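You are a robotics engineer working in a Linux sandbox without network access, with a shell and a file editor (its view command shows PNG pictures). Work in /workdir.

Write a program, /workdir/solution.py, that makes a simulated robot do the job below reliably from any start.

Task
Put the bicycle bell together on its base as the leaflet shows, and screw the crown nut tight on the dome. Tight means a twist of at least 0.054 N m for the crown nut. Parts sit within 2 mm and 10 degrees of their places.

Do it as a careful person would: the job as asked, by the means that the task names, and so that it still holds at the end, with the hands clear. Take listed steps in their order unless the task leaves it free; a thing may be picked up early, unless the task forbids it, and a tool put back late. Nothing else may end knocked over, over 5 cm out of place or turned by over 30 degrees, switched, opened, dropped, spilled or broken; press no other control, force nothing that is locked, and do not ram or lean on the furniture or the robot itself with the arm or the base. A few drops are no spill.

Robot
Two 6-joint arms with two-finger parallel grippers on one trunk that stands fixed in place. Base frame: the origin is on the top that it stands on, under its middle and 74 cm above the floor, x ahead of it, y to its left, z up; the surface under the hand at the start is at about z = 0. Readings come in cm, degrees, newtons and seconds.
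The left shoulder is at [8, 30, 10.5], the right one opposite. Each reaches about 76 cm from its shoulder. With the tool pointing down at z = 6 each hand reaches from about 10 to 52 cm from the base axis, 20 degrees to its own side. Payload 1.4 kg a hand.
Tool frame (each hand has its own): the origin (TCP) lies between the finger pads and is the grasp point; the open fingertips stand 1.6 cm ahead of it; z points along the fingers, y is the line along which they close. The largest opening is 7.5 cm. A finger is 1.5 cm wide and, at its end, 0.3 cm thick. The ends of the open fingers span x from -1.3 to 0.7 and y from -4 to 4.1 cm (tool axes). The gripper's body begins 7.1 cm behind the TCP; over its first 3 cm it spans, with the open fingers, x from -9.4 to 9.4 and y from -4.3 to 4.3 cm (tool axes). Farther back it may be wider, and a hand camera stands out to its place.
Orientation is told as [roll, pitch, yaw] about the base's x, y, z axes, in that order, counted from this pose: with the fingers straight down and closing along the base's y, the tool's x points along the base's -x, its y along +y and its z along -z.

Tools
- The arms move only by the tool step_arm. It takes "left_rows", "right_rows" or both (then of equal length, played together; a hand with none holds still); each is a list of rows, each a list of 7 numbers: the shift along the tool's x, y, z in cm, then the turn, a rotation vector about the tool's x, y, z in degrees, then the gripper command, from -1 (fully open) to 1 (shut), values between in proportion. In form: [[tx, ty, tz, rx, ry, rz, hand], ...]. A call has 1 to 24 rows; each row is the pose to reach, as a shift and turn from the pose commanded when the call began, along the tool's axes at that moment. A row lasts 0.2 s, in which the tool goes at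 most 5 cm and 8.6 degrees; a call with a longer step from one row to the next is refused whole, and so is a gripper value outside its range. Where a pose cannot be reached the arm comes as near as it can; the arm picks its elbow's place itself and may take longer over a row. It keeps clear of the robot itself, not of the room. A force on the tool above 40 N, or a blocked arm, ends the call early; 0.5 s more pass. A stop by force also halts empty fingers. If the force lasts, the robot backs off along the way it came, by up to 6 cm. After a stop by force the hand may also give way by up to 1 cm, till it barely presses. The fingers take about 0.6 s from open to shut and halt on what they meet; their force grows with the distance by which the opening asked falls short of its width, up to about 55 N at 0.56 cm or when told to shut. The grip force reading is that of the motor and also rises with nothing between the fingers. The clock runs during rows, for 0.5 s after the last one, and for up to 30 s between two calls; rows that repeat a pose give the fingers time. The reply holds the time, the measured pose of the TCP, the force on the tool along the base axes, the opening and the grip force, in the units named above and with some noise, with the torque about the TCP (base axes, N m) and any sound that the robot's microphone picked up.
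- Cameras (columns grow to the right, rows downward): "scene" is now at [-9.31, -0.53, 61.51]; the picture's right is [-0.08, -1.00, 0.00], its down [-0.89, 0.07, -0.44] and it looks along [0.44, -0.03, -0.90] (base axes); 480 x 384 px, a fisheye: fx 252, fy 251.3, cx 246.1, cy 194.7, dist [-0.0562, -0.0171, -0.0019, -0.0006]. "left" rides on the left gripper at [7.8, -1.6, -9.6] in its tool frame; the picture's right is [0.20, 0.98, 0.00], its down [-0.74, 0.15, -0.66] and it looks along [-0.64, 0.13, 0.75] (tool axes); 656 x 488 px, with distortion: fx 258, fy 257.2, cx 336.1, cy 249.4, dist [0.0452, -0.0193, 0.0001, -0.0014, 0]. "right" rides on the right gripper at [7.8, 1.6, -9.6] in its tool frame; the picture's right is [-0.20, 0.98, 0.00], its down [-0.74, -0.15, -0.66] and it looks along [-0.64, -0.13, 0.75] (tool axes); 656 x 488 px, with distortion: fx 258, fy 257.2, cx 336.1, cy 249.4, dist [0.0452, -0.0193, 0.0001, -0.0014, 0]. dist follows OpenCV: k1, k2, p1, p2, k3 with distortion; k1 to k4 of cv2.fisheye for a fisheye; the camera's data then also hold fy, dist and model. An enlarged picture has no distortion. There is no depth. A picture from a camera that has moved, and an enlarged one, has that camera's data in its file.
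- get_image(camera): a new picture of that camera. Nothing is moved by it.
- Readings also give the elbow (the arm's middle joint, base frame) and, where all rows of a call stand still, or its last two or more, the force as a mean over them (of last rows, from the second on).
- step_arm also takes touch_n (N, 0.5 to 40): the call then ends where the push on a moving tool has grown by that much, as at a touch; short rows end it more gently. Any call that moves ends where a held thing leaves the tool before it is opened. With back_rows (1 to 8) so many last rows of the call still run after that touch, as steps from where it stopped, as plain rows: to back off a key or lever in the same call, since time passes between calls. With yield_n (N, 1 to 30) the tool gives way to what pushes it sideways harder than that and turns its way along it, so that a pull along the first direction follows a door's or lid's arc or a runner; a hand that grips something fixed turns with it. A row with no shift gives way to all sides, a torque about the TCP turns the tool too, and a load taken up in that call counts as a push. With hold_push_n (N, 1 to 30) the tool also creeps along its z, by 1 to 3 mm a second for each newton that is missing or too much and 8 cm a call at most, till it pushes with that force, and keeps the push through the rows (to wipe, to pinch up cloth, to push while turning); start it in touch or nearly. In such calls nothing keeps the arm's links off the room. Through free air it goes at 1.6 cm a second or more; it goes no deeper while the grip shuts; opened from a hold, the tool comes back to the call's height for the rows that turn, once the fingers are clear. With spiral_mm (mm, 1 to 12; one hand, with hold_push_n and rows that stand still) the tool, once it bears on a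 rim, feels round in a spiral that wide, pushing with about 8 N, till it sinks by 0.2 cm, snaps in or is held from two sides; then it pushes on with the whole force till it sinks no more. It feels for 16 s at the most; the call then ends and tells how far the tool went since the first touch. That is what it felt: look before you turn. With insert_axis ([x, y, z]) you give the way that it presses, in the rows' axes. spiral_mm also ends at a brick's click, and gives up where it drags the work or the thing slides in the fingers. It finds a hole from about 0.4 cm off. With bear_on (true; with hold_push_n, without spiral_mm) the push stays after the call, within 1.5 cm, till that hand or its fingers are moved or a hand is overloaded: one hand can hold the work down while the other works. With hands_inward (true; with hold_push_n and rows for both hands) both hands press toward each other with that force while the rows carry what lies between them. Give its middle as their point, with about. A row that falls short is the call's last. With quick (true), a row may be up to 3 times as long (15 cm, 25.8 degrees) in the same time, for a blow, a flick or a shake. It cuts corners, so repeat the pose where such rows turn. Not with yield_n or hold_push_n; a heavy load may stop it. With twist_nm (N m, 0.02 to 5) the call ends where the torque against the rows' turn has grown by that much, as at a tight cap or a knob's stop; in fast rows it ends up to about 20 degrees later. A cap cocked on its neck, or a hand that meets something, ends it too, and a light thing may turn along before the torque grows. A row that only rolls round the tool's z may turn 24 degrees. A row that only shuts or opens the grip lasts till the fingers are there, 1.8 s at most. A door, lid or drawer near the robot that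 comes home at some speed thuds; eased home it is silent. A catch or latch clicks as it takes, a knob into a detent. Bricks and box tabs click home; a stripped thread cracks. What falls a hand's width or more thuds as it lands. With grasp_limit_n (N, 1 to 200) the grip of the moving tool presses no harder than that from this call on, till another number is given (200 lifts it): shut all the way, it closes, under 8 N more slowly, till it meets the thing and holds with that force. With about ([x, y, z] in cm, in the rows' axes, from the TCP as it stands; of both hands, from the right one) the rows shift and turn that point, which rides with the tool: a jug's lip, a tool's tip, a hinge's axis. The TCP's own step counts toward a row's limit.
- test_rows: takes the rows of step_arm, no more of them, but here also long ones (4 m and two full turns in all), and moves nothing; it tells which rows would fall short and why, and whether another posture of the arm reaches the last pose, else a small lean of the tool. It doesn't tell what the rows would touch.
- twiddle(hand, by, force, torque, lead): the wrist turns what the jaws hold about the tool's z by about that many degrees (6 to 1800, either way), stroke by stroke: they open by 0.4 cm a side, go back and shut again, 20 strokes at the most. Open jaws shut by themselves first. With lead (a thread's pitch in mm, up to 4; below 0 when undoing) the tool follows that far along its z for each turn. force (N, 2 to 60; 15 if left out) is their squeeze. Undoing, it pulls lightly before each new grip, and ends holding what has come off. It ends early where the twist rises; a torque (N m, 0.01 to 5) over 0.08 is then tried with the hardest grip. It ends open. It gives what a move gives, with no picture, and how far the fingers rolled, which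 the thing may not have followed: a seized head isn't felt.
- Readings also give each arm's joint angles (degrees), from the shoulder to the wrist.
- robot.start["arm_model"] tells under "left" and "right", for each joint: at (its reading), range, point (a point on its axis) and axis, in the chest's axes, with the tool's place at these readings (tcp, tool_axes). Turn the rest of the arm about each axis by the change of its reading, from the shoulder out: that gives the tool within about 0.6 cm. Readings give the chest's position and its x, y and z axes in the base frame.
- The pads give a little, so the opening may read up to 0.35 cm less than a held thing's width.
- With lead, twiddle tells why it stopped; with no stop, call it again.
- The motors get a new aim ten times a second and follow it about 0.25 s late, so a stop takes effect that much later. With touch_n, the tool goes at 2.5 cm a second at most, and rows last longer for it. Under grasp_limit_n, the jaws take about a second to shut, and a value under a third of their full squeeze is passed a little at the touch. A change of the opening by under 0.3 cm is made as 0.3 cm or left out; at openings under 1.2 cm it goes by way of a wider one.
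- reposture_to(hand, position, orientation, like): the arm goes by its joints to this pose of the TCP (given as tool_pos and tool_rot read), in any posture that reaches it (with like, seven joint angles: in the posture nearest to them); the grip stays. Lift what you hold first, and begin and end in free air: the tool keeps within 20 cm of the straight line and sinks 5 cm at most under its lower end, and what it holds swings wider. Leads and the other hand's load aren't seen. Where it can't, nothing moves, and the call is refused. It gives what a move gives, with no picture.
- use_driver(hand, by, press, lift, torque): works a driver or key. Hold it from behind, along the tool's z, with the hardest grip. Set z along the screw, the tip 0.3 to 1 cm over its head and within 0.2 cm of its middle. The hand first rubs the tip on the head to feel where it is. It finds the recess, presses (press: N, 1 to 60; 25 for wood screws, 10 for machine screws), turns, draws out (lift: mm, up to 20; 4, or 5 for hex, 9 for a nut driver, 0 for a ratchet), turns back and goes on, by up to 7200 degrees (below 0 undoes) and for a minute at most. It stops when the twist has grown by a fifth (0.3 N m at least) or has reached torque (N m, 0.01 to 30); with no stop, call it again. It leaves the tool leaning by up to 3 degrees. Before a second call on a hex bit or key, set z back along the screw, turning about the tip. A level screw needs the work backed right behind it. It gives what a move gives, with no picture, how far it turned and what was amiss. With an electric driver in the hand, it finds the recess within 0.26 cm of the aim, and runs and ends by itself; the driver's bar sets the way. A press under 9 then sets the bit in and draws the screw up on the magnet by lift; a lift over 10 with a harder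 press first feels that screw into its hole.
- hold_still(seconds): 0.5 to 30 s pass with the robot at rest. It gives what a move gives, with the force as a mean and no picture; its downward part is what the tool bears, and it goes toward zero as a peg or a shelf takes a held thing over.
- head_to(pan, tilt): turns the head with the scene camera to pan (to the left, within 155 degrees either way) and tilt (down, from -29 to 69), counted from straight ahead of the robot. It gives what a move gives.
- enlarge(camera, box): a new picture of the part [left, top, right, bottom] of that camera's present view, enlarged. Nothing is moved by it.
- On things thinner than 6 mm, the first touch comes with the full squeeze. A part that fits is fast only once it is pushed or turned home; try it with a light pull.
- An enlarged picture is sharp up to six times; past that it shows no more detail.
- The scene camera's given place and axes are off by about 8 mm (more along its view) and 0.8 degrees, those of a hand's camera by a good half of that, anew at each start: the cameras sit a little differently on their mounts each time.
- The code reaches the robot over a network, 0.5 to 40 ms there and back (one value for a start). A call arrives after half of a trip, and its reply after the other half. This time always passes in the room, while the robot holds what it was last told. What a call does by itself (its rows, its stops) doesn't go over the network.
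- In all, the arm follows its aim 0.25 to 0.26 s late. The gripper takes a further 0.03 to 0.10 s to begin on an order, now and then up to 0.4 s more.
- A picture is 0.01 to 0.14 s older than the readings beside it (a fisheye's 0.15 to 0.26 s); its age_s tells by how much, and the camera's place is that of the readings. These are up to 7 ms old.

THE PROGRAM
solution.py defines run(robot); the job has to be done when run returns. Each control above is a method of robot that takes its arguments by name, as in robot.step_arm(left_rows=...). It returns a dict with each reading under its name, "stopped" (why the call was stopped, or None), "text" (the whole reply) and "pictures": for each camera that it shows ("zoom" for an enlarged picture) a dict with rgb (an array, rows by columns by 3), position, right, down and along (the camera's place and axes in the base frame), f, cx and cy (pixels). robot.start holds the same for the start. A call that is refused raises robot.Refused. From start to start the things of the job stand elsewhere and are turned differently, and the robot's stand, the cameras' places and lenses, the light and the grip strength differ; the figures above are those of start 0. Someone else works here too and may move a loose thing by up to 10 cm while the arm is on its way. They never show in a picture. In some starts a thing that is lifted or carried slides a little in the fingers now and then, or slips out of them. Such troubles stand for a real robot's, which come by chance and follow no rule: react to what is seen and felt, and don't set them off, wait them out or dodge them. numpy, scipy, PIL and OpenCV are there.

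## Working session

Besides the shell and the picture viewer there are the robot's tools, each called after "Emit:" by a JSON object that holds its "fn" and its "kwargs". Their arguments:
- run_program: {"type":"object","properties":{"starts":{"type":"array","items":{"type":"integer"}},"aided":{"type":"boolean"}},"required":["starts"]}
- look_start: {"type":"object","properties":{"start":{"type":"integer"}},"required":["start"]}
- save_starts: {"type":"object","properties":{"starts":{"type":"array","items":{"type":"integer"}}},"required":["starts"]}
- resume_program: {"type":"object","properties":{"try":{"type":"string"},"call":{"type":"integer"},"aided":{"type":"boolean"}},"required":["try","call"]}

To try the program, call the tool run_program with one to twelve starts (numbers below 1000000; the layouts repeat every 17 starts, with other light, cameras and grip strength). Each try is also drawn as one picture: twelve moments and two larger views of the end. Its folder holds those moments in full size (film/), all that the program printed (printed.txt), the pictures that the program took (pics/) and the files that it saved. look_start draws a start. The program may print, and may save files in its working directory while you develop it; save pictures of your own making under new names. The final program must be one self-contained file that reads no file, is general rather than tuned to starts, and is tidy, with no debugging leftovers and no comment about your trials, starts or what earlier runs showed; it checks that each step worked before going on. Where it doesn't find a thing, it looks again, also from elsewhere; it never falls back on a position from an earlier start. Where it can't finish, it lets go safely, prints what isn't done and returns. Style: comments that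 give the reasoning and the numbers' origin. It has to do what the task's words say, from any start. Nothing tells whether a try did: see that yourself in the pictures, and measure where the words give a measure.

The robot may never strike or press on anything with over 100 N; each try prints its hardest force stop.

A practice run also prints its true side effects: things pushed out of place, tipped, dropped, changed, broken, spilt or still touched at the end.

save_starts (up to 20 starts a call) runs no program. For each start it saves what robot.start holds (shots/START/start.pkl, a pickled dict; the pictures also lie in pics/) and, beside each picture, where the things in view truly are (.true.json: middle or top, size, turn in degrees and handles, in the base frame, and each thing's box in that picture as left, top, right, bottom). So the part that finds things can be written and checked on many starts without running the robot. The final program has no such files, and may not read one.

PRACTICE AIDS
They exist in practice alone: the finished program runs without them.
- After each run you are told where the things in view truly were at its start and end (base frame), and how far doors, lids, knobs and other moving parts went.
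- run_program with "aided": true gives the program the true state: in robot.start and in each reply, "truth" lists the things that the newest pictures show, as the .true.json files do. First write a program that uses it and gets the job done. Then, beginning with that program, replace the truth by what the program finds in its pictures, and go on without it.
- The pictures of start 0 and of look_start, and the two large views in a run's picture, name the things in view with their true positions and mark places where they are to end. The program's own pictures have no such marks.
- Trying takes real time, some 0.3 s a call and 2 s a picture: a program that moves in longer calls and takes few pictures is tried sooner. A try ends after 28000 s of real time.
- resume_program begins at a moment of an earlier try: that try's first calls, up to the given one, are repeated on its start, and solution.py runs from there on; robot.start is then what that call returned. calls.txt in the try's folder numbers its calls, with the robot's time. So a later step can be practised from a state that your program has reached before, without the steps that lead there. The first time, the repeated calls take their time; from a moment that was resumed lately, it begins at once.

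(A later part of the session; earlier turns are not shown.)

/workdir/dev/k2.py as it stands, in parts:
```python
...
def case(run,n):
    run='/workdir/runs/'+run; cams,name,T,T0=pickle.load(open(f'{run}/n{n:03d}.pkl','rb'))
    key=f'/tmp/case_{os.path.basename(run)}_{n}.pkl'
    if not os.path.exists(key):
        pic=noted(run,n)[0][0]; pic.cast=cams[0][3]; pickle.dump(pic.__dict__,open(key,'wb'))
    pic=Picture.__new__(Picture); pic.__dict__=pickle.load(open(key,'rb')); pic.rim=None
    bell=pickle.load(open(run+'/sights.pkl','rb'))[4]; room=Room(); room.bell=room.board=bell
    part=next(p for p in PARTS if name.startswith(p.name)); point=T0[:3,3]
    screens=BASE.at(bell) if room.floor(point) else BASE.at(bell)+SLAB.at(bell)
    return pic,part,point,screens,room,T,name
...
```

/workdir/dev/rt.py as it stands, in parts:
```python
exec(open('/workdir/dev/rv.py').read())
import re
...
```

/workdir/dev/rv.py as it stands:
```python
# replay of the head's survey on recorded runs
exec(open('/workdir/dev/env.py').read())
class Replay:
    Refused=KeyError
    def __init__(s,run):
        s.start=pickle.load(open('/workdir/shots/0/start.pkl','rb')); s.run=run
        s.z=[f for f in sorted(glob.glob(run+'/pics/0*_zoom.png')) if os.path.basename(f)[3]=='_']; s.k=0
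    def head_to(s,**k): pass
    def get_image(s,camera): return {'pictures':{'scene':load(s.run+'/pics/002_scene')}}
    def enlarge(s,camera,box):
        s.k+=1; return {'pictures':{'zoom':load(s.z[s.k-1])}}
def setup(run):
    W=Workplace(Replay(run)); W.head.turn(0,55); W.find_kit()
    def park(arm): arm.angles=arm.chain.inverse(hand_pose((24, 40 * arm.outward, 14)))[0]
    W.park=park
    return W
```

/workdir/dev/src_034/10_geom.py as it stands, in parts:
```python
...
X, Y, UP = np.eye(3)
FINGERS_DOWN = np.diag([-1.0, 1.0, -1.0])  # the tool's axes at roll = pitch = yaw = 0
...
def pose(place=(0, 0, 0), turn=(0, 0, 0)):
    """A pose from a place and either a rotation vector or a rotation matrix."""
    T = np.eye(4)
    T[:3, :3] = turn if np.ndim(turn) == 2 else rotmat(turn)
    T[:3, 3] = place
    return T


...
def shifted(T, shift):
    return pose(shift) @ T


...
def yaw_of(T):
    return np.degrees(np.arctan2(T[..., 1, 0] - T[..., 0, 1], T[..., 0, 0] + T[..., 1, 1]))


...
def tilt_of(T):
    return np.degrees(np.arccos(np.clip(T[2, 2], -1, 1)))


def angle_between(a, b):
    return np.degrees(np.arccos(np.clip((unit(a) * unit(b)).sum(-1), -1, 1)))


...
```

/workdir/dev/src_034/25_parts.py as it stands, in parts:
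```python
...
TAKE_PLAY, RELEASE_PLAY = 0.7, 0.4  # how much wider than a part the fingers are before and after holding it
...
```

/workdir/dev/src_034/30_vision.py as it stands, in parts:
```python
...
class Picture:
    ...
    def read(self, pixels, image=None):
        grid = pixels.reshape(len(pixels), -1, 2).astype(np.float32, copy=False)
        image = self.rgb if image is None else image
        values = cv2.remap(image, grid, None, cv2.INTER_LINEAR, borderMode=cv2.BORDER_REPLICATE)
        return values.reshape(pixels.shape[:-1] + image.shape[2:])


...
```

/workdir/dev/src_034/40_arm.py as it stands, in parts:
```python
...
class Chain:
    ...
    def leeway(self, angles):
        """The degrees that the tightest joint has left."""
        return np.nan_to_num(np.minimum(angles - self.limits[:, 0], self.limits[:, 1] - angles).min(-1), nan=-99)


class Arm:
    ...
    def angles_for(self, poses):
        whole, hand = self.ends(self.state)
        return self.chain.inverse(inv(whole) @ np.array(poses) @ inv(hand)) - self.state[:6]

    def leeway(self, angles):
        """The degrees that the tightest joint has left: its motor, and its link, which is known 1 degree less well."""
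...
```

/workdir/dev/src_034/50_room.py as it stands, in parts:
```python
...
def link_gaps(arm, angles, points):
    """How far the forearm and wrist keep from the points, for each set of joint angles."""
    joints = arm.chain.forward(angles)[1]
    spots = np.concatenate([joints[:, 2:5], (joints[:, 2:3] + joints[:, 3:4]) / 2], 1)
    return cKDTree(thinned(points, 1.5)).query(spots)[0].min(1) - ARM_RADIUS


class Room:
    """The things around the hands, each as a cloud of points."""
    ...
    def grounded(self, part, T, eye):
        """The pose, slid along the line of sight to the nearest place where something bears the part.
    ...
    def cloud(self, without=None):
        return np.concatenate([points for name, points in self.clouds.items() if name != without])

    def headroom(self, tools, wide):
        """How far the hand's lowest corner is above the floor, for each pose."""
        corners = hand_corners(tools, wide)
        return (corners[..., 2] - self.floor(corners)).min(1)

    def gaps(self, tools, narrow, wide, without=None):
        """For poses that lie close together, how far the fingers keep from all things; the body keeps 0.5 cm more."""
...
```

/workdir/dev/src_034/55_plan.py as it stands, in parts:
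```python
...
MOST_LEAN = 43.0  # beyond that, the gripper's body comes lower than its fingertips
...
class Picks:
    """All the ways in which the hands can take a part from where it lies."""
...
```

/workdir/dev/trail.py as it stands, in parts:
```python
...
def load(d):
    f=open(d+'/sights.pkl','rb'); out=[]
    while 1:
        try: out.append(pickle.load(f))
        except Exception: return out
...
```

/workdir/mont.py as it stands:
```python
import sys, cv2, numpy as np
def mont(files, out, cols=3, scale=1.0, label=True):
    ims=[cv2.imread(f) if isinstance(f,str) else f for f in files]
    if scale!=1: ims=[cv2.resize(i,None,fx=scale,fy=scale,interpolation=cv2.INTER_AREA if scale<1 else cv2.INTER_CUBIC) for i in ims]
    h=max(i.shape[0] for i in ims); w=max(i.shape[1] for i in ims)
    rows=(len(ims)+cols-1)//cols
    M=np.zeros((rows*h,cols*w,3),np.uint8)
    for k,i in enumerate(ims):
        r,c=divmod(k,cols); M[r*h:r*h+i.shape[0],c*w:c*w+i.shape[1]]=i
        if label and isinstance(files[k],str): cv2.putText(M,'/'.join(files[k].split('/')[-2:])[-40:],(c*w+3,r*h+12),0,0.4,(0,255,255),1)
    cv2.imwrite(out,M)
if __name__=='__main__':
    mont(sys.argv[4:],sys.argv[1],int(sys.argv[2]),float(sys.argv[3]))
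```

```bash
cd /workdir; awk '/FINAL first striker/,/FINAL second striker/' runs/034_start263/log.txt | grep -vE "base |oracle|lag |EARLIER" | cut -c1-190 | head -70
```

```text
FINAL first striker ring [ 0.1  -0.01 -0.02  0.07  2.56  0.  ] 0.8032369829757785
#224 t496 c116 watch thumb lever sup 0.85 n 300 [ 0.   -0.   -0.01 -0.08  0.06 -0.04]
#225 t496 c117 watch lever spring sup 0.78 n 493 [-0.   -0.   -0.   -0.06 -0.09  0.17]
#226 t496 c117 watch double gear sup 0.78 n 321 [ 0.01  0.01  0.01  0.35 -0.81  0.  ]
#227 t496 c118 watch keeper link sup 0.90 n 320 [ 0.   -0.01 -0.02 -0.12  0.51 -0.21]
#228 t496 c118 watch rotor arm sup 0.80 n 456 [ 0.05  0.02  0.01  0.07 -2.51 -0.04]
still second striker ring 1.55
still bell dome 0.61
still crown nut 1.45
#230 t512 c119 orient right sup 0.82 n 229 [ 0.04  0.01  0.01 -0.11  0.22  0.09]
#231 t512 c121 inspect second striker ring 1.42 t0 sup 0.79 n 365 [-0.02 -0.03  0.13  0.01 -0.    1.99]
#232 t512 c126 rival crown nut 0.83 t180 sup 0.63 n 375 [   0.23    0.47   -0.55 -179.8    -8.28    0.  ]
PLAN second striker ring right m3.71 sl0.0 pl1.40 as0.00 [ 17.15 -25.3    1.74] t0 [ 0. -0.  2.] [ 0.  0. 91.] [ 0.    0.   -0.04]
#233 t528 c127 orient right sup 0.74 n 218 [ 0.02 -0.05 -0.03 -0.14  0.12  0.01]
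#234 t528 c127 part second striker ring sup 0.78 n 366 [ 0.01 -0.01  0.04 -0.   -0.02 -2.56]
   slide [0. 0. 0.]
#235 t530 c127 orient right sup 0.74 n 187 [ 0.02 -0.03 -0.04  0.05 -0.02  0.18]
#236 t530 c128 part second striker ring sup 0.80 n 366 [-0.    0.01  0.   -0.01 -0.   -0.74]
   slide [0. 0. 0.]
   miss [ 0.03 -0.03 -0.96] False 0.0
#237 t536 c128 orient right sup 0.74 n 183 [ 0.02 -0.04 -0.06  0.17 -0.31  0.12]
#238 t536 c128 part second striker ring sup 0.80 n 365 [-0.01 -0.   -0.   -0.01  0.01 -0.94]
   slide [ 0.07 -0.01 -0.1 ]
   miss [-0.01 -0.08 -0.16] False 0.0
#239 t542 c128 orient right sup 0.73 n 182 [ 0.01 -0.02 -0.05  0.17 -0.26  0.07]
#240 t542 c128 part second striker ring sup 0.80 n 365 [-0.01  0.01  0.03 -0.02  0.01 -1.21]
   slide [0. 0. 0.]
   miss [-0.01 -0.08 -0.14] False 0.0
#241 t548 c128 orient right sup 0.77 n 181 [ 0.03 -0.05 -0.04  0.11 -0.32 -0.12]
#242 t548 c128 part second striker ring sup 0.80 n 365 [ 0.01 -0.01  0.   -0.01  0.02 -1.15]
   slide [0. 0. 0.]
   miss [-0.04 -0.09 -0.15] False 0.0
#243 t554 c128 orient right sup 0.73 n 184 [-0.02  0.03 -0.01  0.13 -0.13  0.14]
#244 t554 c128 part second striker ring sup 0.80 n 364 [-0.02  0.02  0.03 -0.02  0.02 -1.  ]
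   slide [ 0.07 -0.01 -0.1 ]
   miss [ 0.01 -0.09 -0.17] False 0.0
#245 t559 c129 orient right sup 0.77 n 180 [ 0.02 -0.02 -0.04  0.17 -0.29  0.16]
#246 t559 c129 part second striker ring sup 0.79 n 363 [ 0.   -0.01  0.01 -0.01  0.01 -0.2 ]
   slide [ 0.07 -0.02 -0.1 ]
   miss [-0.02 -0.25 -0.28] False 0.0
#247 t565 c129 orient right sup 0.74 n 175 [ 0.01 -0.02 -0.03  0.09 -0.22  0.05]
#248 t565 c129 part second striker ring sup 0.79 n 364 [-0.01  0.01  0.03 -0.01  0.02 -0.92]
   slide [ 0.06 -0.02 -0.1 ]
   miss [-0.09 -0.26 -0.29] False 0.0
TROUBLE second striker ring the fingers don't get around the second striker ring
still second striker ring 1.48
still bell dome 0.61
still crown nut 1.45
#250 t579 c130 orient left sup 0.83 n 108 [-0.23  0.17  0.25 -0.44  0.62  0.14]
#251 t579 c132 inspect second striker ring 1.50 t0 sup 0.85 n 341 [-0.12  0.07  0.05 -0.07  0.01  2.95]
#252 t579 c142 rival crown nut 0.28 t180 sup 0.52 n 375 [  0.2   -0.82  -0.22 179.95   1.72  -0.04]
PLAN second striker ring right m3.71 sl0.0 pl1.40 as0.00 [ 17.1  -25.37   1.73] t0 [-0.  0. 33.] [ 0.  0. 91.] [ 0.    0.   -0.04]
PLAN second striker ring right m3.71 sl0.0 pl1.40 as0.00 [ 17.1  -25.37   1.73] t0 [-0.  0. 63.] [ 0.  0. 91.] [ 0.    0.   -0.04]
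PLAN second striker ring right m3.71 sl0.0 pl1.28 as0.00 [ 17.1  -25.37   1.73] t0 [ 0.  0. 93.] [ 0.  0. 91.] [ 0.    0.   -0.04]
#253 t610 c145 orient right sup 0.82 n 88 [ 0.05 -0.07  0.08 -0.01  0.6   0.14]
#254 t610 c145 part second striker ring sup 0.80 n 366 [ 0.02 -0.04  0.09 -0.    0.   -1.31]
   slide [ 0.01  0.06 -0.11]
#255 t612 c145 orient right sup 0.84 n 84 [ 0.03 -0.02  0.13  0.06  0.53  0.22]
#256 t612 c145 part second striker ring sup 0.86 n 366 [ 0.    0.   -0.01  0.    0.01 -1.56]
   slide [ 0.01  0.04 -0.07]
   miss [ 0.06  0.06 -1.02] False 0.0
#257 t618 c145 orient right sup 0.82 n 80 [ 0.01 -0.01  0.07  0.01  0.32  0.14]
#258 t618 c145 part second striker ring sup 0.85 n 365 [-0.01  0.02  0.03  0.   -0.   -1.  ]
   slide [ 0.01  0.07 -0.1 ]
   miss [-0.05 -0.05 -0.01] False 0.0
grasped 1.2 1.3 [-0.03 -0.07  0.01 -0.02 -0.22 -0.15]
stand by left 3.9560461047067883 34.99955264632926
#261 t629 c146 watch second striker ring sup 0.83 n 498 [ 0.15 -0.01 -0.01  0.31  0.16  0.  ]
#262 t629 c148 watch second striker ring sup 0.84 n 498 [-0.    0.01  0.    0.37  0.28  0.  ]
best seat 0.03 0.15 [0. 0. 0.] 0.8700596183180972
```

```bash
cd /workdir; for r in runs/0{2[89],3*}_start*; do n=${r##*start}; l=$((n%17)); if [ $l = 10 ] || [ $l = 5 ] || [ $l = 11 ]; then echo "== $r L$l"; awk '/FINAL thumb lever/,/FINAL lever spring/' $r/log.txt 2>/dev/null| grep -E "inspect|PLAN|DRAG|TROUBLE|grasped|lay down|FINAL lever" | cut -c1-150 | head -30; fi; done; cd runs/034_start265; python3 ../../mont.py /workdir/v.png 3 0.7 n062_0.jpg n068_0.jpg n074_0.jpg n076_0.jpg n102_0.jpg n108_0.jpg
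```

```text
== runs/028_start180 L10
#70 t190 c75 inspect lever spring 0.02 t117 sup 0.68 n 341 [  0.84  -0.55   0.91  98.51 -82.46 -62.91]
#72 t216 c89 inspect lever spring 0.02 t129 sup 0.56 n 330 [  -0.06   -1.59   -0.14  -23.35 -153.49  -73.57]
#74 t227 c96 inspect lever spring 0.00 t135 sup 0.51 n 329 [  -0.64   -0.63    0.51   -4.31 -164.51  -68.66]
#76 t244 c108 inspect lever spring 0.01 t148 sup 0.65 n 236 [  -2.05    1.89    1.35  -13.81 -169.42  -47.87]
#78 t266 c123 inspect lever spring 0.00 t34 sup 0.49 n 300 [ -1.21  -1.73   2.88 -13.52 -31.11 -19.57]
#80 t285 c137 inspect lever spring 0.01 t25 sup 0.79 n 14 [-3.08 -1.72  0.5  24.65 13.13 88.51]
#82 t303 c148 inspect lever spring 0.03 t0 sup 0.89 n 45 [-3.17 -1.86 -0.76  0.01  0.01 88.86]
#84 t318 c159 inspect lever spring 0.14 t43 sup 0.79 n 253 [-2.42  0.03 -1.36 32.64 34.43 83.28]
#86 t340 c171 inspect lever spring 0.02 t37 sup 0.75 n 49 [ -2.36  -1.91   0.13 -35.2  -21.86  92.9 ]
#89 t370 c186 inspect lever spring 0.05 t121 sup 0.58 n 327 [   0.23    0.59    0.46   70.55 -104.94  -42.5 ]
#91 t381 c196 inspect lever spring 0.07 t123 sup 0.67 n 336 [  0.55  -0.11   0.36 105.28 -84.79 -58.79]
#94 t410 c211 inspect lever spring 0.05 t120 sup 0.56 n 331 [   0.15   -1.3     0.57   74.64 -102.11  -45.52]
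#96 t420 c220 inspect lever spring 0.10 t131 sup 0.66 n 332 [   1.33   -0.33   -0.49   94.76 -101.89  -45.01]
#100 t453 c243 inspect lever spring 0.10 t35 sup 0.68 n 341 [ -1.19  -2.91   1.77  -2.27  53.47 168.12]
#102 t466 c255 inspect lever spring 0.08 t49 sup 0.67 n 341 [ -0.57  -0.39   0.21 -49.41  -1.69  -3.29]
#105 t505 c269 inspect lever spring -0.01 t0 sup 0.00 n 300 [ -1.69   1.47   0.02   0.    -0.   170.01]
#108 t540 c296 inspect lever spring 0.04 t134 sup 0.61 n 342 [  0.07   0.45  -1.59 110.52 -91.74 -46.82]
#110 t554 c306 inspect lever spring 0.01 t146 sup 0.98 n 48 [  0.85   1.14  -0.01 146.25   1.06   0.32]
#113 t589 c320 inspect lever spring 0.01 t126 sup 0.55 n 326 [ 0.17  0.59  0.47 90.65 97.27 46.79]
#115 t611 c330 inspect lever spring -0.01 t132 sup 0.18 n 319 [  2.03   0.91   0.82 121.12  77.04  51.97]
#118 t638 c344 inspect lever spring 0.09 t143 sup 0.68 n 339 [  0.04  -0.05   0.22 143.12 -11.11   3.85]
#120 t649 c356 inspect lever spring 0.02 t117 sup 0.46 n 302 [  0.15  -0.82   2.38 117.11   5.85  -3.42]
#123 t679 c370 inspect lever spring 0.00 t88 sup 0.53 n 292 [   0.3    -0.21    0.36   69.86 -100.24 -125.3 ]
TROUBLE lever spring the right hand stopped short (out of reach)
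#127 t719 c386 inspect lever spring 0.01 t123 sup 0.69 n 336 [ -0.75  -1.07   3.08  89.23 -96.32 -50.89]
#129 t748 c402 inspect lever spring -0.01 t95 sup 0.21 n 265 [  0.07  -0.66   0.49  97.85   4.06 -44.1 ]
#131 t756 c409 inspect lever spring -0.00 t53 sup 0.35 n 339 [-1.08 -0.67  0.24 42.1  41.39 85.22]
#133 t772 c418 inspect lever spring 0.05 t90 sup 0.64 n 177 [ 0.18  0.16  0.99 77.52 68.9  88.2 ]
#135 t791 c429 inspect lever spring 0.01 t112 sup 0.52 n 221 [  0.03  -0.34   0.69 108.42 -61.18 -66.83]
#137 t815 c442 inspect lever spring 0.05 t104 sup 0.52 n 256 [ 2.95  0.35 -0.27 79.25 79.79 62.33]
== runs/029_start192 L5
== runs/029_start198 L11
#63 t138 c58 inspect lever spring 0.07 t140 sup 0.59 n 331 [  0.2    0.97   0.52 137.66  23.61   1.69]
#65 t178 c90 inspect lever spring 0.01 t128 sup 0.74 n 248 [  -1.5    -0.27    0.07   -7.07 -158.92  -78.03]
#67 t204 c106 inspect lever spring -0.01 t0 sup 0.00 n 334 [ 0.41  1.    0.64  0.   -0.   20.05]
#69 t234 c128 inspect lever spring 0.01 t108 sup 0.56 n 340 [ 1.46 -0.57  0.62 79.73 84.6  58.34]
#71 t262 c148 inspect lever spring 0.00 t34 sup 0.51 n 286 [ -1.62   0.51  -0.1   -2.3  -49.11 161.46]
#73 t290 c167 inspect lever spring 0.01 t5 sup 0.44 n 267 [-1.47  0.61  0.22  4.27 -2.83 92.29]
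#75 t320 c184 inspect lever spring 0.04 t104 sup 0.56 n 270 [ 2.93  1.17 -0.16 79.05 80.17 62.58]
#77 t348 c196 inspect lever spring 0.09 t98 sup 0.95 n 137 [ -2.82  -0.09  -0.05  77.53 -73.22 -66.03]
#79 t364 c204 inspect lever spring 0.09 t112 sup 0.66 n 326 [ -0.48  -0.45   2.44 110.4   18.52   2.77]
#81 t381 c210 inspect lever spring -0.01 t104 sup 0.12 n 336 [ -1.67  -0.67  -0.91  52.48 110.2   86.01]
#83 t396 c220 inspect lever spring 0.04 t0 sup 0.50 n 168 [-1.2  -0.08 -0.54 -0.    0.    0.98]
#85 t415 c228 inspect lever spring 0.08 t38 sup 0.61 n 279 [-3.23  0.25 -0.59 27.69 31.7  81.94]
#87 t426 c241 inspect lever spring 0.03 t25 sup 0.58 n 72 [ -2.25  -1.5    0.68   1.73  32.8  141.95]
#90 t454 c270 inspect lever spring 0.08 t114 sup 0.64 n 303 [ -0.9   -1.45   0.5   76.29 121.83  91.74]
#92 t481 c286 inspect lever spring 0.00 t33 sup 0.43 n 248 [  0.7    0.92  -1.3  -19.44  31.33  87.41]
#97 t551 c334 inspect lever spring 0.54 t18 sup 0.66 n 281 [  0.31   1.42   0.5   14.92 -14.38 102.35]
#99 t580 c354 inspect lever spring 0.39 t162 sup 0.58 n 355 [   0.13   -0.14    1.1   141.95 -106.43  -28.62]
#105 t673 c409 inspect lever spring 0.39 t21 sup 0.60 n 226 [ -1.58   1.42  -0.36   7.91 -22.15 101.69]
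#107 t695 c430 inspect lever spring 0.64 t24 sup 0.65 n 373 [  0.06  -0.02   0.39  18.28 -21.04 100.51]
PLAN lever spring right m1.91 sl0.0 pl1.40 as0.00 [ 37.1  -14.37   0.58] t24 [ -7.  -1. -79.] [-11. -25.  10.] [ 0.07 -0.03  0.14]
grasped 0.52 0.58 [ 0.09  0.03 -0.06  0.07  0.26 -0.32]
FINAL lever spring [ 0.06  0.01  0.02  0.95  0.04 -0.05] 0.7645401553138396
== runs/030_start209 L5
== runs/030_start214 L10
#106 t365 c113 inspect lever spring 0.04 t113 sup 0.50 n 338 [  0.64  -0.25   0.91  81.67 -89.45 -57.45]
#108 t391 c131 inspect lever spring 0.05 t127 sup 0.61 n 287 [  -0.6     1.3     0.42  -88.47 -104.99  -51.74]
#110 t404 c140 inspect lever spring 0.07 t57 sup 0.60 n 324 [  0.3    2.58   2.2  -45.85 -44.08  84.05]
#112 t417 c152 inspect lever spring 0.03 t146 sup 0.53 n 355 [ -2.12   0.33  -0.34 128.47  76.07  23.08]
#114 t439 c164 inspect lever spring 0.00 t0 sup 0.44 n 353 [-2.01 -2.14  0.82 -0.    0.    0.56]
#116 t454 c177 inspect lever spring 0.01 t108 sup 0.49 n 265 [  -2.56    1.4     0.73   22.9  -114.49  -61.26]
#118 t470 c188 inspect lever spring 0.02 t88 sup 0.57 n 250 [ -2.03  -0.9    0.96  59.84 -72.08 -62.24]
#120 t490 c206 inspect lever spring 0.09 t97 sup 0.99 n 127 [ -2.9    3.78   0.28 -22.44 -95.37  20.12]
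#122 t520 c215 inspect lever spring 0.03 t133 sup 0.53 n 340 [ -0.02  -1.3    0.53 107.06  93.79  46.31]
#124 t544 c232 inspect lever spring 0.25 t24 sup 0.64 n 282 [ -0.3    0.43   0.83  30.98   0.09 140.74]
#126 t562 c241 inspect lever spring 0.72 t25 sup 0.73 n 312 [ -0.19   0.61   0.7   32.09   9.39 147.76]
PLAN lever spring right m-0.61 sl0.25 pl1.19 as0.00 [ 38.97 -17.61   0.53] t25 [ -2. -13. -24.] TURN [-0.83  0.02  0.2 ]
grasped 0.53 0.58 [ 0.02 -0.03 -0.26 -0.04  0.14  0.14]
lay down lever spring [26.29 15.67  1.89] 0.0
#135 t630 c253 inspect lever spring 0.83 t0 sup 0.75 n 368 [-0.2   0.1  -0.03  0.   -0.    4.23]
PLAN lever spring left m2.28 sl0.0 pl1.40 as0.00 [27.84 16.19  0.02] t0 [ 0. -0.  4.] [0. 0. 9.] [0.9  0.   0.18]
grasped 0.51 0.58 [-0.04  0.04 -0.05  0.04 -0.26 -0.03]
TROUBLE lever spring dropped on purpose
#145 t682 c264 inspect lever spring 0.94 t0 sup 0.81 n 338 [ 0.11  0.01  0.09 -0.01  0.03  7.82]
DRAG lever spring left [30.65  6.12  3.08] [-0. -2.  0.]
#151 t726 c279 inspect lever spring 0.89 t0 sup 0.77 n 346 [ 0.12  0.02  0.02  0.02 -0.02  6.98]
PLAN lever spring right m2.46 sl0.0 pl1.40 as0.00 [30.41  5.41  0.92] t0 [ 0. -0.  7.] [0. 0. 9.] [0.9  0.   0.18]
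grasped 0.51 0.58 [-0.01  0.12 -0.01  0.16  0.1  -0.15]
TROUBLE lever spring dropped on purpose
#165 t792 c301 inspect lever spring 0.04 t0 sup 0.44 n 345 [ 0.46  0.14  0.65  0.   -0.01 86.18]
#167 t821 c315 inspect lever spring 0.00 t92 sup 0.53 n 314 [ -1.64  -0.23   0.73  83.63 -51.74 -60.61]
#169 t830 c324 inspect lever spring 0.09 t125 sup 0.66 n 300 [  0.58   4.34   3.51 119.53  71.22  62.54]
#171 t843 c331 inspect lever spring -0.01 t0 sup 0.08 n 316 [-1.03 -1.09  0.16 -0.   -0.    7.65]
#173 t861 c348 inspect lever spring 0.48 t178 sup 0.81 n 339 [  -0.18    1.93    0.02 -179.53   -4.96    2.45]
#178 t893 c362 inspect lever spring 0.81 t178 sup 0.78 n 361 [ -0.     0.04   0.57  -4.33 179.59   2.8 ]
== runs/032_start226 L5
#64 t156 c57 inspect lever spring 0.81 t30 sup 0.78 n 375 [  0.1   -0.15  -0.14 -21.    29.95 116.37]
PLAN lever spring right m1.90 sl0.0 pl0.70 as0.00 [32.8   4.71  0.7 ] t30 [  1.  -2. 116.] [-11. -30.   8.] [ 0.69 -0.03  0.15]
grasped 0.53 0.58 [-0.1   0.04 -0.06 -0.21  0.37  0.4 ]
FINAL lever spring [-0.03  0.04  0.02 -1.28  0.1  -0.14] 0.7618283861549192
== runs/032_start231 L10
#67 t162 c68 inspect lever spring 0.82 t24 sup 0.75 n 349 [  1.36  -0.13  -0.36  30.56   9.81 145.74]
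PLAN lever spring right m-1.64 sl0.25 pl0.43 as-0.13 [ 38.56 -17.91   0.5 ] t24 [ -2. -14. -26.] TURN [-0.82 -0.11  0.18]
grasped 0.56 0.58 [ 0.01  0.05 -0.11 -0.37 -0.08  0.72]
lay down lever spring [26.25 15.76  1.87] 0.0
#79 t235 c86 inspect lever spring 0.83 t0 sup 0.74 n 369 [-0.05  0.02 -0.09 -0.    0.    1.  ]
PLAN lever spring left m2.24 sl0.0 pl1.40 as0.00 [27.99 15.98  0.01] t0 [-0.  0.  1.] [0. 0. 9.] [0.9  0.   0.18]
grasped 0.5 0.58 [-0.05 -0.12  0.03  0.18 -0.01 -0.17]
FINAL lever spring [ 0.06  0.03  0.01 -2.01 -0.1  -0.15] 0.7848179313057638
#224 t541 c150 inspect rotor arm 2.00 t0 sup 0.91 n 375 [ -0.1   -0.06   0.12   0.04   0.09 156.31]
PLAN rotor arm right m3.46 sl0.0 pl1.40 as0.00 [14.62  4.29  0.02] t0 [  0.  -0. 156.] [ 0.  0. 89.] [0.   0.   0.85]
grasped 1.05 1.11 [ 0.08 -0.    0.02  0.05 -0.15 -0.12]
#275 t627 c163 inspect first striker ring 1.51 t0 sup 0.82 n 366 [-0.02 -0.03  0.11 -0.   -0.    0.23]
PLAN first striker ring right m3.73 sl0.0 pl1.17 as0.00 [ 21.64 -15.73   1.71] t0 [-0. -0.  0.] [ 0.  0. 89.] [ 0.    0.   -0.04]
grasped 1.21 1.3 [-0.1   0.06  0.02  0.24 -0.05  0.14]
#310 t708 c199 inspect second striker ring 1.49 t0 sup 0.81 n 365 [ 0.02 -0.04  0.08  0.   -0.    9.56]
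PLAN second striker ring right m3.71 sl0.0 pl1.05 as0.00 [ 21.61 -20.71   1.7 ] t0 [ 0. -0. 10.] [ 0.  0. 89.] [ 0.    0.   -0.04]
grasped 1.21 1.3 [-0.08  0.04  0.07  0.04  0.1   0.34]
#342 t788 c246 inspect bell dome 1.22 t0 sup 0.80 n 375 [-0.77  0.64  2.31  0.04  0.   -2.5 ]
PLAN bell dome right m3.80 sl0.0 pl1.40 as0.00 [ 31.55 -30.1    0.02] t0 [  0.   0. -77.] [ 0.  0. 59.] [0.   0.   0.17]
grasped 5.7 5.8 [-0.06  0.01  0.11 -0.11  0.   -0.15]
#382 t863 c257 inspect crown nut 1.31 t0 sup 0.82 n 375 [ 0.11  0.02 -0.01  0.07  0.04 -1.96]
PLAN crown nut right m3.75 sl0.0 pl1.40 as0.00 [34.63 -9.59  0.93] t0 [ 0.  0. 28.] [  0.   0. 104.] [0.   0.   0.17]
grasped 1.3 1.42 [ 0.02 -0.05  0.03  0.2   0.06  0.  ]
== runs/032_start232 L11
#65 t149 c53 inspect lever spring 0.73 t21 sup 0.69 n 356 [  0.2   -0.18  -0.1   14.44 -19.23 102.86]
PLAN lever spring right m1.89 sl0.0 pl1.40 as0.00 [ 36.9  -14.55   0.52] t21 [ -6.   0. -77.] [-11. -20.  10.] [ 0.06 -0.03  0.13]
grasped 0.52 0.58 [ 0.06  0.07 -0.05 -0.28 -0.03  0.25]
FINAL lever spring [-0.    0.02  0.02  0.94 -0.03  0.97] 0.7793996862471989
== runs/033_start243 L5
#67 t156 c52 inspect lever spring 0.88 t28 sup 0.76 n 374 [ -0.05  -0.16  -0.18 -21.7   26.32 118.17]
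PLAN lever spring right m1.95 sl0.0 pl0.70 as0.00 [32.61  5.21  0.67] t28 [ -1.   2. 119.] [-11. -25.   9.] [ 0.65 -0.02  0.19]
grasped 0.52 0.58 [-0.05  0.13  0.04  0.17  0.27 -0.42]
FINAL lever spring [ 0.05 -0.01  0.02  0.48  0.05  1.15] 0.7129098336737764
== runs/033_start248 L10
#63 t143 c50 inspect lever spring 0.77 t25 sup 0.73 n 333 [ -0.48  -0.18   0.69  33.06   7.17 147.  ]
PLAN lever spring right m-0.23 sl0.0 pl0.70 as0.00 [ 38.64 -17.7    0.58] t25 [ -0. -12. -25.] TURN [-0.83  0.02  0.2 ]
grasped 0.57 0.58 [ 0.03  0.09 -0.04  0.32  0.5  -0.96]
lay down lever spring [26.82 14.7   1.86] 0.0
#72 t209 c61 inspect lever spring 0.94 t0 sup 0.82 n 340 [-0.1  -0.3  -0.11 -0.01  0.   41.08]
PLAN lever spring left m2.29 sl0.0 pl1.40 as0.00 [27.91 15.91  0.04] t0 [-0.  0. 41.] [0. 0. 9.] [0.9  0.   0.18]
grasped 0.57 0.58 [-0.01  0.01  0.03  0.35  0.06 -0.18]
FINAL lever spring [-0.04 -0.03  0.02 -0.08  0.   -1.44] 0.7931029253201727
== runs/033_start249 L11
#57 t139 c53 inspect lever spring 0.55 t30 sup 0.60 n 363 [  0.2   -0.13  -0.08  23.71 -24.75 102.9 ]
#59 t161 c69 inspect lever spring 0.72 t18 sup 0.75 n 283 [  0.09   0.58   1.02  13.45 -16.48 102.88]
PLAN lever spring right m1.90 sl0.0 pl1.40 as0.00 [ 37.27 -15.07   0.44] t18 [ -7.  -2. -77.] [-11. -20.   9.] [ 0.06 -0.03  0.13]
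grasped 0.51 0.58 [ 0.15  0.09 -0.06 -0.02  0.2  -0.16]
FINAL lever spring [ 0.01  0.02  0.02 -0.81 -0.39 -0.18] 0.7307004033362116
== runs/034_start260 L5
#56 t152 c61 inspect lever spring 0.93 t29 sup 0.78 n 374 [  0.26  -0.03  -0.06 -19.64  28.64 117.32]
PLAN lever spring right m1.92 sl0.0 pl0.70 as0.00 [32.67  5.05  0.65] t29 [  1.   1. 118.] [-11. -25.   9.] [ 0.67 -0.03  0.14]
grasped 0.5 0.58 [-0.   -0.05 -0.02 -0.07 -0.05  0.49]
FINAL lever spring [-0.01 -0.    0.02  0.11  0.07  2.29] 0.7984044252306538
== runs/034_start265 L10
#62 t158 c67 inspect lever spring 0.71 t25 sup 0.76 n 284 [ -0.02   0.47   1.17  32.38   8.67 145.54]
DRAG lever spring right [ 38.47 -18.31   2.97] [1.15 2.77 0.  ]
#68 t218 c89 inspect lever spring 0.73 t28 sup 0.71 n 307 [ -0.22   0.09  -0.38  28.67  24.28 142.12]
DRAG lever spring right [ 38.59 -17.93   2.67] [1.41 1.41 0.  ]
#74 t264 c110 inspect lever spring 0.67 t23 sup 0.68 n 325 [ -0.04   0.16   0.43  30.57   3.54 143.36]
PLAN lever spring right m-0.19 sl0.25 pl0.53 as-0.08 [ 38.7  -18.15   0.54] t23 [  2. -13. -30.] TURN [-0.82 -0.06  0.19]
TROUBLE lever spring the lever spring isn't where it was seen
#81 t298 c127 inspect lever spring 0.68 t19 sup 0.69 n 319 [ -0.13  -0.26  -0.    25.78   2.78 144.59]
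PLAN lever spring right m-1.76 sl0.25 pl0.43 as0.13 [ 38.61 -18.23   0.45] t19 [  3. -17. -30.] TURN [0.05 0.16 0.22]
TROUBLE lever spring the lever spring isn't where it was seen
#92 t341 c146 inspect lever spring 0.65 t20 sup 0.69 n 319 [ -0.54  -0.05   0.84  27.29   2.57 147.71]
DRAG lever spring right [ 38.46 -17.7    2.89] [1.15 2.77 0.  ]
#98 t392 c168 inspect lever spring 0.10 t124 sup 0.68 n 333 [  1.72  -0.31   0.55 110.42 -81.85 -61.17]
#100 t433 c198 inspect lever spring 0.07 t108 sup 0.61 n 293 [ -0.01  -0.68   0.29  89.26 -70.75  50.05]
#102 t451 c210 inspect lever spring 0.65 t33 sup 0.72 n 351 [  0.58  -0.54  -0.14  35.12  27.84 144.35]
DRAG lever spring right [ 38.58 -17.29   2.92] [1.15 2.77 0.  ]
#108 t500 c234 inspect lever spring 0.75 t0 sup 0.74 n 315 [  0.25   0.12   0.44   0.08  -0.04 139.11]
PLAN lever spring right m-0.05 sl0.04 pl0.78 as0.00 [ 39.89 -18.46   0.02] t0 [ -0.  15. 139.] TURN [-0.05  0.    0.13]
grasped 0.51 0.58 [ 0.2   0.2  -0.26  0.29 -1.13 -0.1 ]
lay down lever spring [20.2  15.93  2.01] 0.0
#117 t580 c256 inspect lever spring 0.70 t0 sup 0.67 n 369 [  0.01  -0.04  -0.29   0.     0.   -20.24]
PLAN lever spring right m2.44 sl0.0 pl1.40 as0.00 [19.96 15.92  0.03] t0 [ -0.   0. -20.] [0. 0. 8.] [0.9  0.   0.18]
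grasped 0.51 0.58 [ 0.06 -0.04 -0.04 -0.43 -0.01  0.03]
FINAL lever spring [-0.04  0.01  0.02 -0.05 -0.04 -0.11] 0.8061123470269428
== runs/034_start266 L11
#65 t161 c72 inspect lever spring 0.70 t19 sup 0.67 n 362 [ -0.07  -0.03   0.66  15.97  13.08 -75.51]
PLAN lever spring right m1.81 sl0.0 pl1.40 as0.00 [ 36.36 -14.34   0.47] t19 [ -7.  -1. -77.] [-11. -20.  10.] [ 0.06 -0.03  0.13]
grasped 0.53 0.58 [ 0.03  0.01  0.07  0.1  -0.09  0.02]
FINAL lever spring [-0.03  0.09  0.01  1.65  0.05 -1.44] 0.7677060382147407
```

View /workdir/v.png

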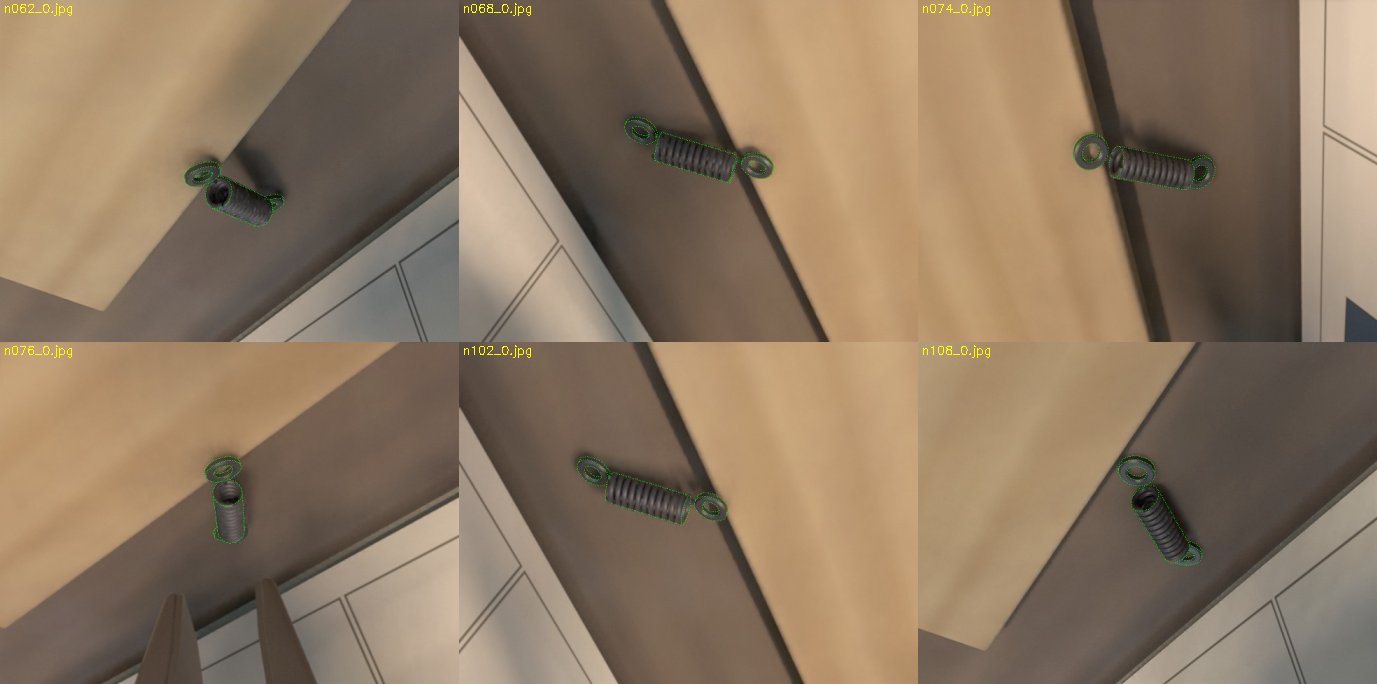

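```bash
cd /workdir; cat src/20_shapes.py | sed -n 1,130p | grep -nE "LEAFLET|BODY|FINGER|TIP|FRONT|ARM_RADIUS|BOARD_HALF" ; for s in 032_start231 033_start248 034_start265; do grep -E "leaflet|board|origin" runs/$s/log.txt | head -3 | cut -c1-200; done; cat > /tmp/t8.py <<'EOF'
exec(open('/workdir/dev/rv.py').read())
for run,n in (('runs/034_start265',62),('runs/033_start248',63),('runs/032_start231',67)):
    W=setup(run); print(run,W.bell[:3,3],W.leaflet[:3,3],yaw_of(W.leaflet))
    T=pickle.load(open(f'{run}/n{n:03d}.pkl','rb'))[2]; p=W.parts[1]; cams=pickle.load(open(f'{run}/n{n:03d}.pkl','rb'))[0]
    T=W.room.grounded(p,T,cams[0][0][:3,3]); print(T[:3,3],tilt_of(T))
    for play,slack in ((TAKE_PLAY, 0.0), (0.4, 0.0), (0.16, 0.04), (0.16, 0.25)):
        pk=Picks(W.room,W.arms,p,T,play,slack); print(play,slack,[(a.side,int((m>-np.inf).sum())) for a,m in pk.merits.items()])
    a=W.arms[1]; tools=((T@p.spins)[None]@p.grips[:,None]).reshape(-1,4,4); widths=np.repeat(p.widths,2)
    lean=angle_between(tools[:,:3,2],-UP); k=np.nonzero(lean<MOST_LEAN)[0]; hr=W.room.headroom(tools[k],widths[k]+.4); ang=a.angles_for(tools[k]); lw=np.minimum(a.leeway(ang),a.leeway(a.angles_for(shifted(tools[k],UP*1.5))))
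    k=k[(hr>0)&(lw>1.5)]; print('cands',len(k))
    G={}
    for name in W.room.clouds:
        R=Room(); R.board=W.room.board; R.bell=W.bell; R.clouds={name:W.room.clouds[name]}
        try: G[name]=np.min([R.gaps(shifted(tools[k],UP*h),widths[k],widths[k]+.4) for h in(0,.25,1.2)],0)
        except Exception as e: pass
    lk=link_gaps(a,a.angles_for(tools[k]),W.room.cloud())
    tot=np.minimum(np.min(list(G.values()),0),lk)
    for i in np.argsort(-tot)[:8]: print(Rotation.from_matrix(tools[k[i],:3,:3]@FINGERS_DOWN).as_euler('xyz',degrees=True).round(0),{n:round(float(g[i]),2) for n,g in G.items() if g[i]<3},'link',round(lk[i],2),a.angles_for(tools[k[i]]).round(0))
EOF
python3 /tmp/t8.py
```

```text
16:BOARD_HALF, PLINTH = np.array([10.0, 16.5]), np.array([3.8, 4.8, -3.6])  # the plinth's half sizes and its top
22:# faces lie outside half the opening. Its front is straight, at x = FRONT.
23:FINGER = np.array([(-6.7, -9.4, 0.4, 3.0), (-5.0, -9.4, 0.3, 3.0), (-4.1, -6.3, 0.25, 2.2), (-3.0, -4.65, 0.2, 1.53),
25:FRONT, TIP = 0.57, 1.6
97:    solid = block((*-BOARD_HALF, TABLE_TOP), (*BOARD_HALF, BOARD_TOP))
107:        rings = [(np.array([(FRONT, width / 2 + inner, z), (FRONT, width / 2 + outer, z), (back, width / 2 + outer, z),
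108:                            (back, width / 2 + inner, z)]) * (1, side, 1))[::side] for z, back, inner, outer in FINGER]
117:SLAB = block((*(0.1 - BOARD_HALF), TABLE_TOP), (*(BOARD_HALF - 0.1), BOARD_TOP - 0.1))
119:CORNERS = BOARD_HALF * [(1, 1), (-1, 1), (-1, -1), (1, -1)]
123:LEAFLET = block((0, -21, -0.1), (30, 21, 0)).at(pose((0, 0, 0.4), (0, -60, 0)))
128:BODY = np.array([[(-9.4, -4.4, -15.0), (1.0, 4.4, -6.0)], [(1.0, -3.8, -12.8), (10.5, 3.8, -8.9)]])
129:PALM = block((-9.4, -4.4, -12.0), BODY[0, 1])  # as much of the body as its own camera sees
130:ARM_RADIUS = 5.0
#2 t0 c2 board 0.8093692616188416 sup 0.76 n 996 [-0.05  0.    0.06  0.01  0.24  0.06]
origin 0.9295680801456011 [0.57 0.23 0.08]
#3 t0 c3 leaflet  sup 1.00 n 306 [-2.45  4.14  0.28  0.12  0.35 26.68]
#3 t0 c2 board 0.8079784787540162 sup 0.75 n 998 [-0.02  0.   -0.   -0.14  0.21 -0.05]
origin 0.9304319660891707 [-0.75  0.1   0.17]
#4 t0 c3 leaflet  sup 1.00 n 311 [-2.55  4.42  0.38  0.06  0.38 27.65]
#3 t0 c3 board 0.8231343768432429 sup 0.79 n 1003 [-0.02 -0.01  0.02 -0.04  0.25 -0.03]
origin 0.9610630839405256 [-1.39  0.54  0.18]
#4 t0 c4 leaflet  sup 1.00 n 305 [-2.44  4.11  0.31  0.12  0.32 26.42]
runs/034_start265 [27.953 -7.44   7.1  ] [ 41.9   -12.66    0.307] -3.583484677545019
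[ 38.915 -18.696   0.546] 25.000780399358177
0.7 0.0 [('left', 0), ('right', 0)]
0.4 0.0 [('left', 0), ('right', 0)]
0.16 0.04 [('left', 0), ('right', 0)]
0.16 0.25 [('left', 0), ('right', 0)]
cands 741
[ -2. -13. -26.] {'base': 0.55, 'board': 0.04, 'leaflet': -0.25} link 4.14 [[ 20.  18. 105.  49. 100.  46.]]
[ -2. -18. -25.] {'base': -0.3, 'board': -0.1, 'leaflet': 0.01} link 5.26 [[ 22.  16. 109.  45. 104.  46.]]
[ -2. -18. -25.] {'base': -0.4, 'board': 0.07, 'leaflet': -0.18} link 5.0 [[ 21.  16. 108.  44. 104.  45.]]
[ -7. -18. -25.] {'base': -0.43, 'board': -0.07, 'leaflet': -0.27} link 4.56 [[ 24.  19. 104.  50. 108.  49.]]
[ -2. -18. -25.] {'base': -0.43, 'board': 0.01, 'leaflet': 0.46} link 5.54 [[ 22.  16. 109.  45. 104.  46.]]
[ -2. -18. -25.] {'base': -0.43, 'board': 0.24, 'leaflet': -0.3} link 4.73 [[ 21.  17. 108.  44. 104.  45.]]
[ -2. -18. -25.] {'base': -0.46, 'board': 0.07, 'leaflet': -0.18} link 4.95 [[ 21.  16. 109.  44. 104.  45.]]
[ -7. -18. -25.] {'base': -0.48, 'board': -0.1, 'leaflet': -0.27} link 4.52 [[ 24.  20. 104.  50. 108.  49.]]
runs/033_start248 [28.11  -6.818  7.1  ] [ 42.109 -11.717   0.379] -2.349227742661221
[ 38.641 -17.698   0.576] 25.075383520693027
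0.7 0.0 [('left', 0), ('right', 1)]
0.4 0.0 [('left', 0), ('right', 1)]
0.16 0.04 [('left', 0), ('right', 2)]
0.16 0.25 [('left', 0), ('right', 10)]
cands 351
[ -0. -12. -25.] {'base': 0.61, 'board': 0.11, 'leaflet': 0.24} link 4.67 [[ 21.  18. 105.  48.  99.  46.]]
[ -1. -17. -24.] {'base': -0.09, 'board': 0.09, 'leaflet': 1.07} link 6.06 [[ 23.  15. 109.  44. 103.  46.]]
[ -1. -17. -24.] {'base': -0.34, 'board': 0.01, 'leaflet': -0.13} link 4.72 [[ 21.  17. 108.  43. 103.  44.]]
[ -1. -17. -24.] {'base': -0.34, 'board': 0.01, 'leaflet': -0.2} link 4.68 [[ 21.  17. 108.  43. 103.  44.]]
[ -1. -17. -24.] {'base': -0.37, 'board': -0.14, 'leaflet': 0.04} link 5.0 [[ 22.  17. 108.  43. 103.  45.]]
[ -1. -17. -24.] {'base': -0.43, 'board': -0.15, 'leaflet': 0.04} link 4.96 [[ 22.  17. 108.  43. 103.  45.]]
[ -1. -17. -24.] {'base': -0.13, 'board': 0.18, 'leaflet': -0.53} link 4.45 [[ 21.  18. 108.  43. 102.  44.]]
[ -5. -12. -25.] {'base': 0.34, 'board': -0.1, 'leaflet': -0.69} link 3.71 [[ 22.  22. 100.  54. 103.  48.]]
runs/032_start231 [27.945 -7.278  7.1  ] [ 41.889 -12.467   0.281] -3.3153076675680384
[ 38.559 -17.907   0.503] 23.93407402108019
0.7 0.0 [('left', 0), ('right', 0)]
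0.4 0.0 [('left', 0), ('right', 0)]
0.16 0.04 [('left', 0), ('right', 0)]
0.16 0.25 [('left', 0), ('right', 3)]
cands 430
[ -7. -14. -26.] {'base': -0.36, 'board': -0.11, 'leaflet': -0.29} link 4.15 [[ 24.  22. 101.  54. 106.  50.]]
[-13. -14. -26.] {'base': -0.46, 'board': -0.22, 'leaflet': -0.63} link 3.12 [[ 26.  26.  95.  61. 109.  54.]]
[-13. -14. -26.] {'base': -0.46, 'board': -0.18, 'leaflet': -0.63} link 3.15 [[ 26.  26.  95.  61. 109.  54.]]
[ -3. -19. -25.] {'base': -0.72, 'board': -0.12, 'leaflet': 0.21} link 5.47 [[ 23.  16. 109.  44. 106.  47.]]
[ -3. -19. -25.] {'base': -0.77, 'board': -0.12, 'leaflet': 0.04} link 5.43 [[ 23.  16. 109.  44. 106.  47.]]
[-13. -14. -26.] {'base': -0.22, 'board': -0.05, 'leaflet': -0.81} link 2.91 [[ 25.  27.  95.  61. 109.  53.]]
[ -7.  -9. -27.] {'base': 0.79, 'board': -0.14, 'leaflet': -0.83} link 2.7 [[ 22.  24.  97.  58. 102.  50.]]
[ -2. -14. -26.] {'base': 0.15, 'board': -0.11, 'leaflet': -0.86} link 4.02 [[ 21.  19. 105.  48. 102.  47.]]
```

```bash
cd /workdir; cat > /tmp/t9.py <<'EOF'
exec(open('/workdir/dev/rv.py').read())
for run,n in (('runs/034_start265',62),('runs/034_start265',74),('runs/034_start265',108),('runs/032_start231',67)):
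    W=setup(run)
    T=pickle.load(open(f'{run}/n{n:03d}.pkl','rb'))[2]; p=W.parts[1]; cams=pickle.load(open(f'{run}/n{n:03d}.pkl','rb'))[0]
    T=W.room.grounded(p,T,cams[0][0][:3,3]); print(run,T[:3,3],tilt_of(T)); g0=p.grips.copy()
    for skew in (0,-10,10,-20,20,-30,30):
        p.grips=g0@pose((0.06,0,0))@pose(turn=skew*UP)@pose((-0.06,0,0)); s=''; t0=time.time()
        for play,slack in ((1.1,0.0),(TAKE_PLAY, 0.0),(0.7, 0.25)):
            pk=Picks(W.room,W.arms,p,T,play,slack); s+=str([(int((m>-np.inf).sum()),round(float(m.max()),2)) for a,m in pk.merits.items()][1])
        print(skew,s,round(time.time()-t0,1),len(g0))
    p.grips=g0
EOF
python3 /tmp/t9.py; sed -n 20,26p src/20_shapes.py
```

```text
runs/034_start265 [ 38.915 -18.696   0.546] 25.000780399358177
0 (0, -inf)(0, -inf)(0, -inf) 1.5 4540
-10 (0, -inf)(0, -inf)(6, 0.91) 1.5 4540
10 (3, 0.82)(3, 0.82)(40, 0.82) 1.7 4540
-20 (7, 1.44)(7, 1.44)(16, 1.44) 1.5 4540
20 (0, -inf)(2, 0.91)(54, 1.14) 1.7 4540
-30 (19, 1.44)(22, 1.44)(69, 1.44) 1.4 4540
30 (6, 1.34)(23, 1.34)(121, 1.35) 1.6 4540
runs/034_start265 [ 38.701 -18.149   0.536] 23.199559040522562
0 (0, -inf)(0, -inf)(6, 0.63) 1.5 4540
-10 (0, -inf)(0, -inf)(2, -0.66) 1.5 4540
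10 (0, -inf)(0, -inf)(32, 1.0) 1.6 4540
-20 (2, 0.62)(2, 0.72)(22, 0.72) 1.5 4540
20 (3, 1.25)(3, 1.24)(65, 1.25) 1.6 4540
-30 (13, 1.5)(14, 1.5)(46, 1.5) 1.4 4540
30 (14, 1.38)(22, 1.39)(144, 1.39) 1.5 4540
runs/034_start265 [ 39.893 -18.461   0.019] 0.06991466592181439
0 (0, -inf)(0, -inf)(49, 0.52) 1.0 4540
-10 (0, -inf)(0, -inf)(0, -inf) 0.8 4540
10 (0, -inf)(3, 1.03)(77, 1.03) 1.1 4540
-20 (0, -inf)(0, -inf)(2, -1.18) 0.7 4540
20 (10, 1.22)(14, 1.24)(169, 1.24) 1.0 4540
-30 (0, -inf)(0, -inf)(4, 0.18) 0.7 4540
30 (31, 1.47)(50, 1.49)(426, 1.49) 1.0 4540
runs/032_start231 [ 38.559 -17.907   0.503] 23.93407402108019
0 (0, -inf)(0, -inf)(4, -0.24) 1.1 4540
-10 (0, -inf)(0, -inf)(3, -0.18) 1.1 4540
10 (0, -inf)(0, -inf)(13, 0.53) 1.2 4540
-20 (1, 0.69)(2, 0.73)(7, 0.73) 1.1 4540
20 (0, -inf)(0, -inf)(27, 1.13) 1.2 4540
-30 (3, 1.0)(4, 1.23)(29, 1.23) 1.1 4540
30 (3, 1.35)(3, 1.35)(69, 1.35) 1.1 4540

# Sections of a finger: z in the tool's axes, x of its slanting back, and how far its inner and outer
# faces lie outside half the opening. Its front is straight, at x = FRONT.
FINGER = np.array([(-6.7, -9.4, 0.4, 3.0), (-5.0, -9.4, 0.3, 3.0), (-4.1, -6.3, 0.25, 2.2), (-3.0, -4.65, 0.2, 1.53),
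                   (-1.1, -2.97, 0.074, 0.761), (1.45, -0.76, 0.0, 0.318), (1.6, -0.44, 0.0, 0.263)])
FRONT, TIP = 0.57, 1.6
```

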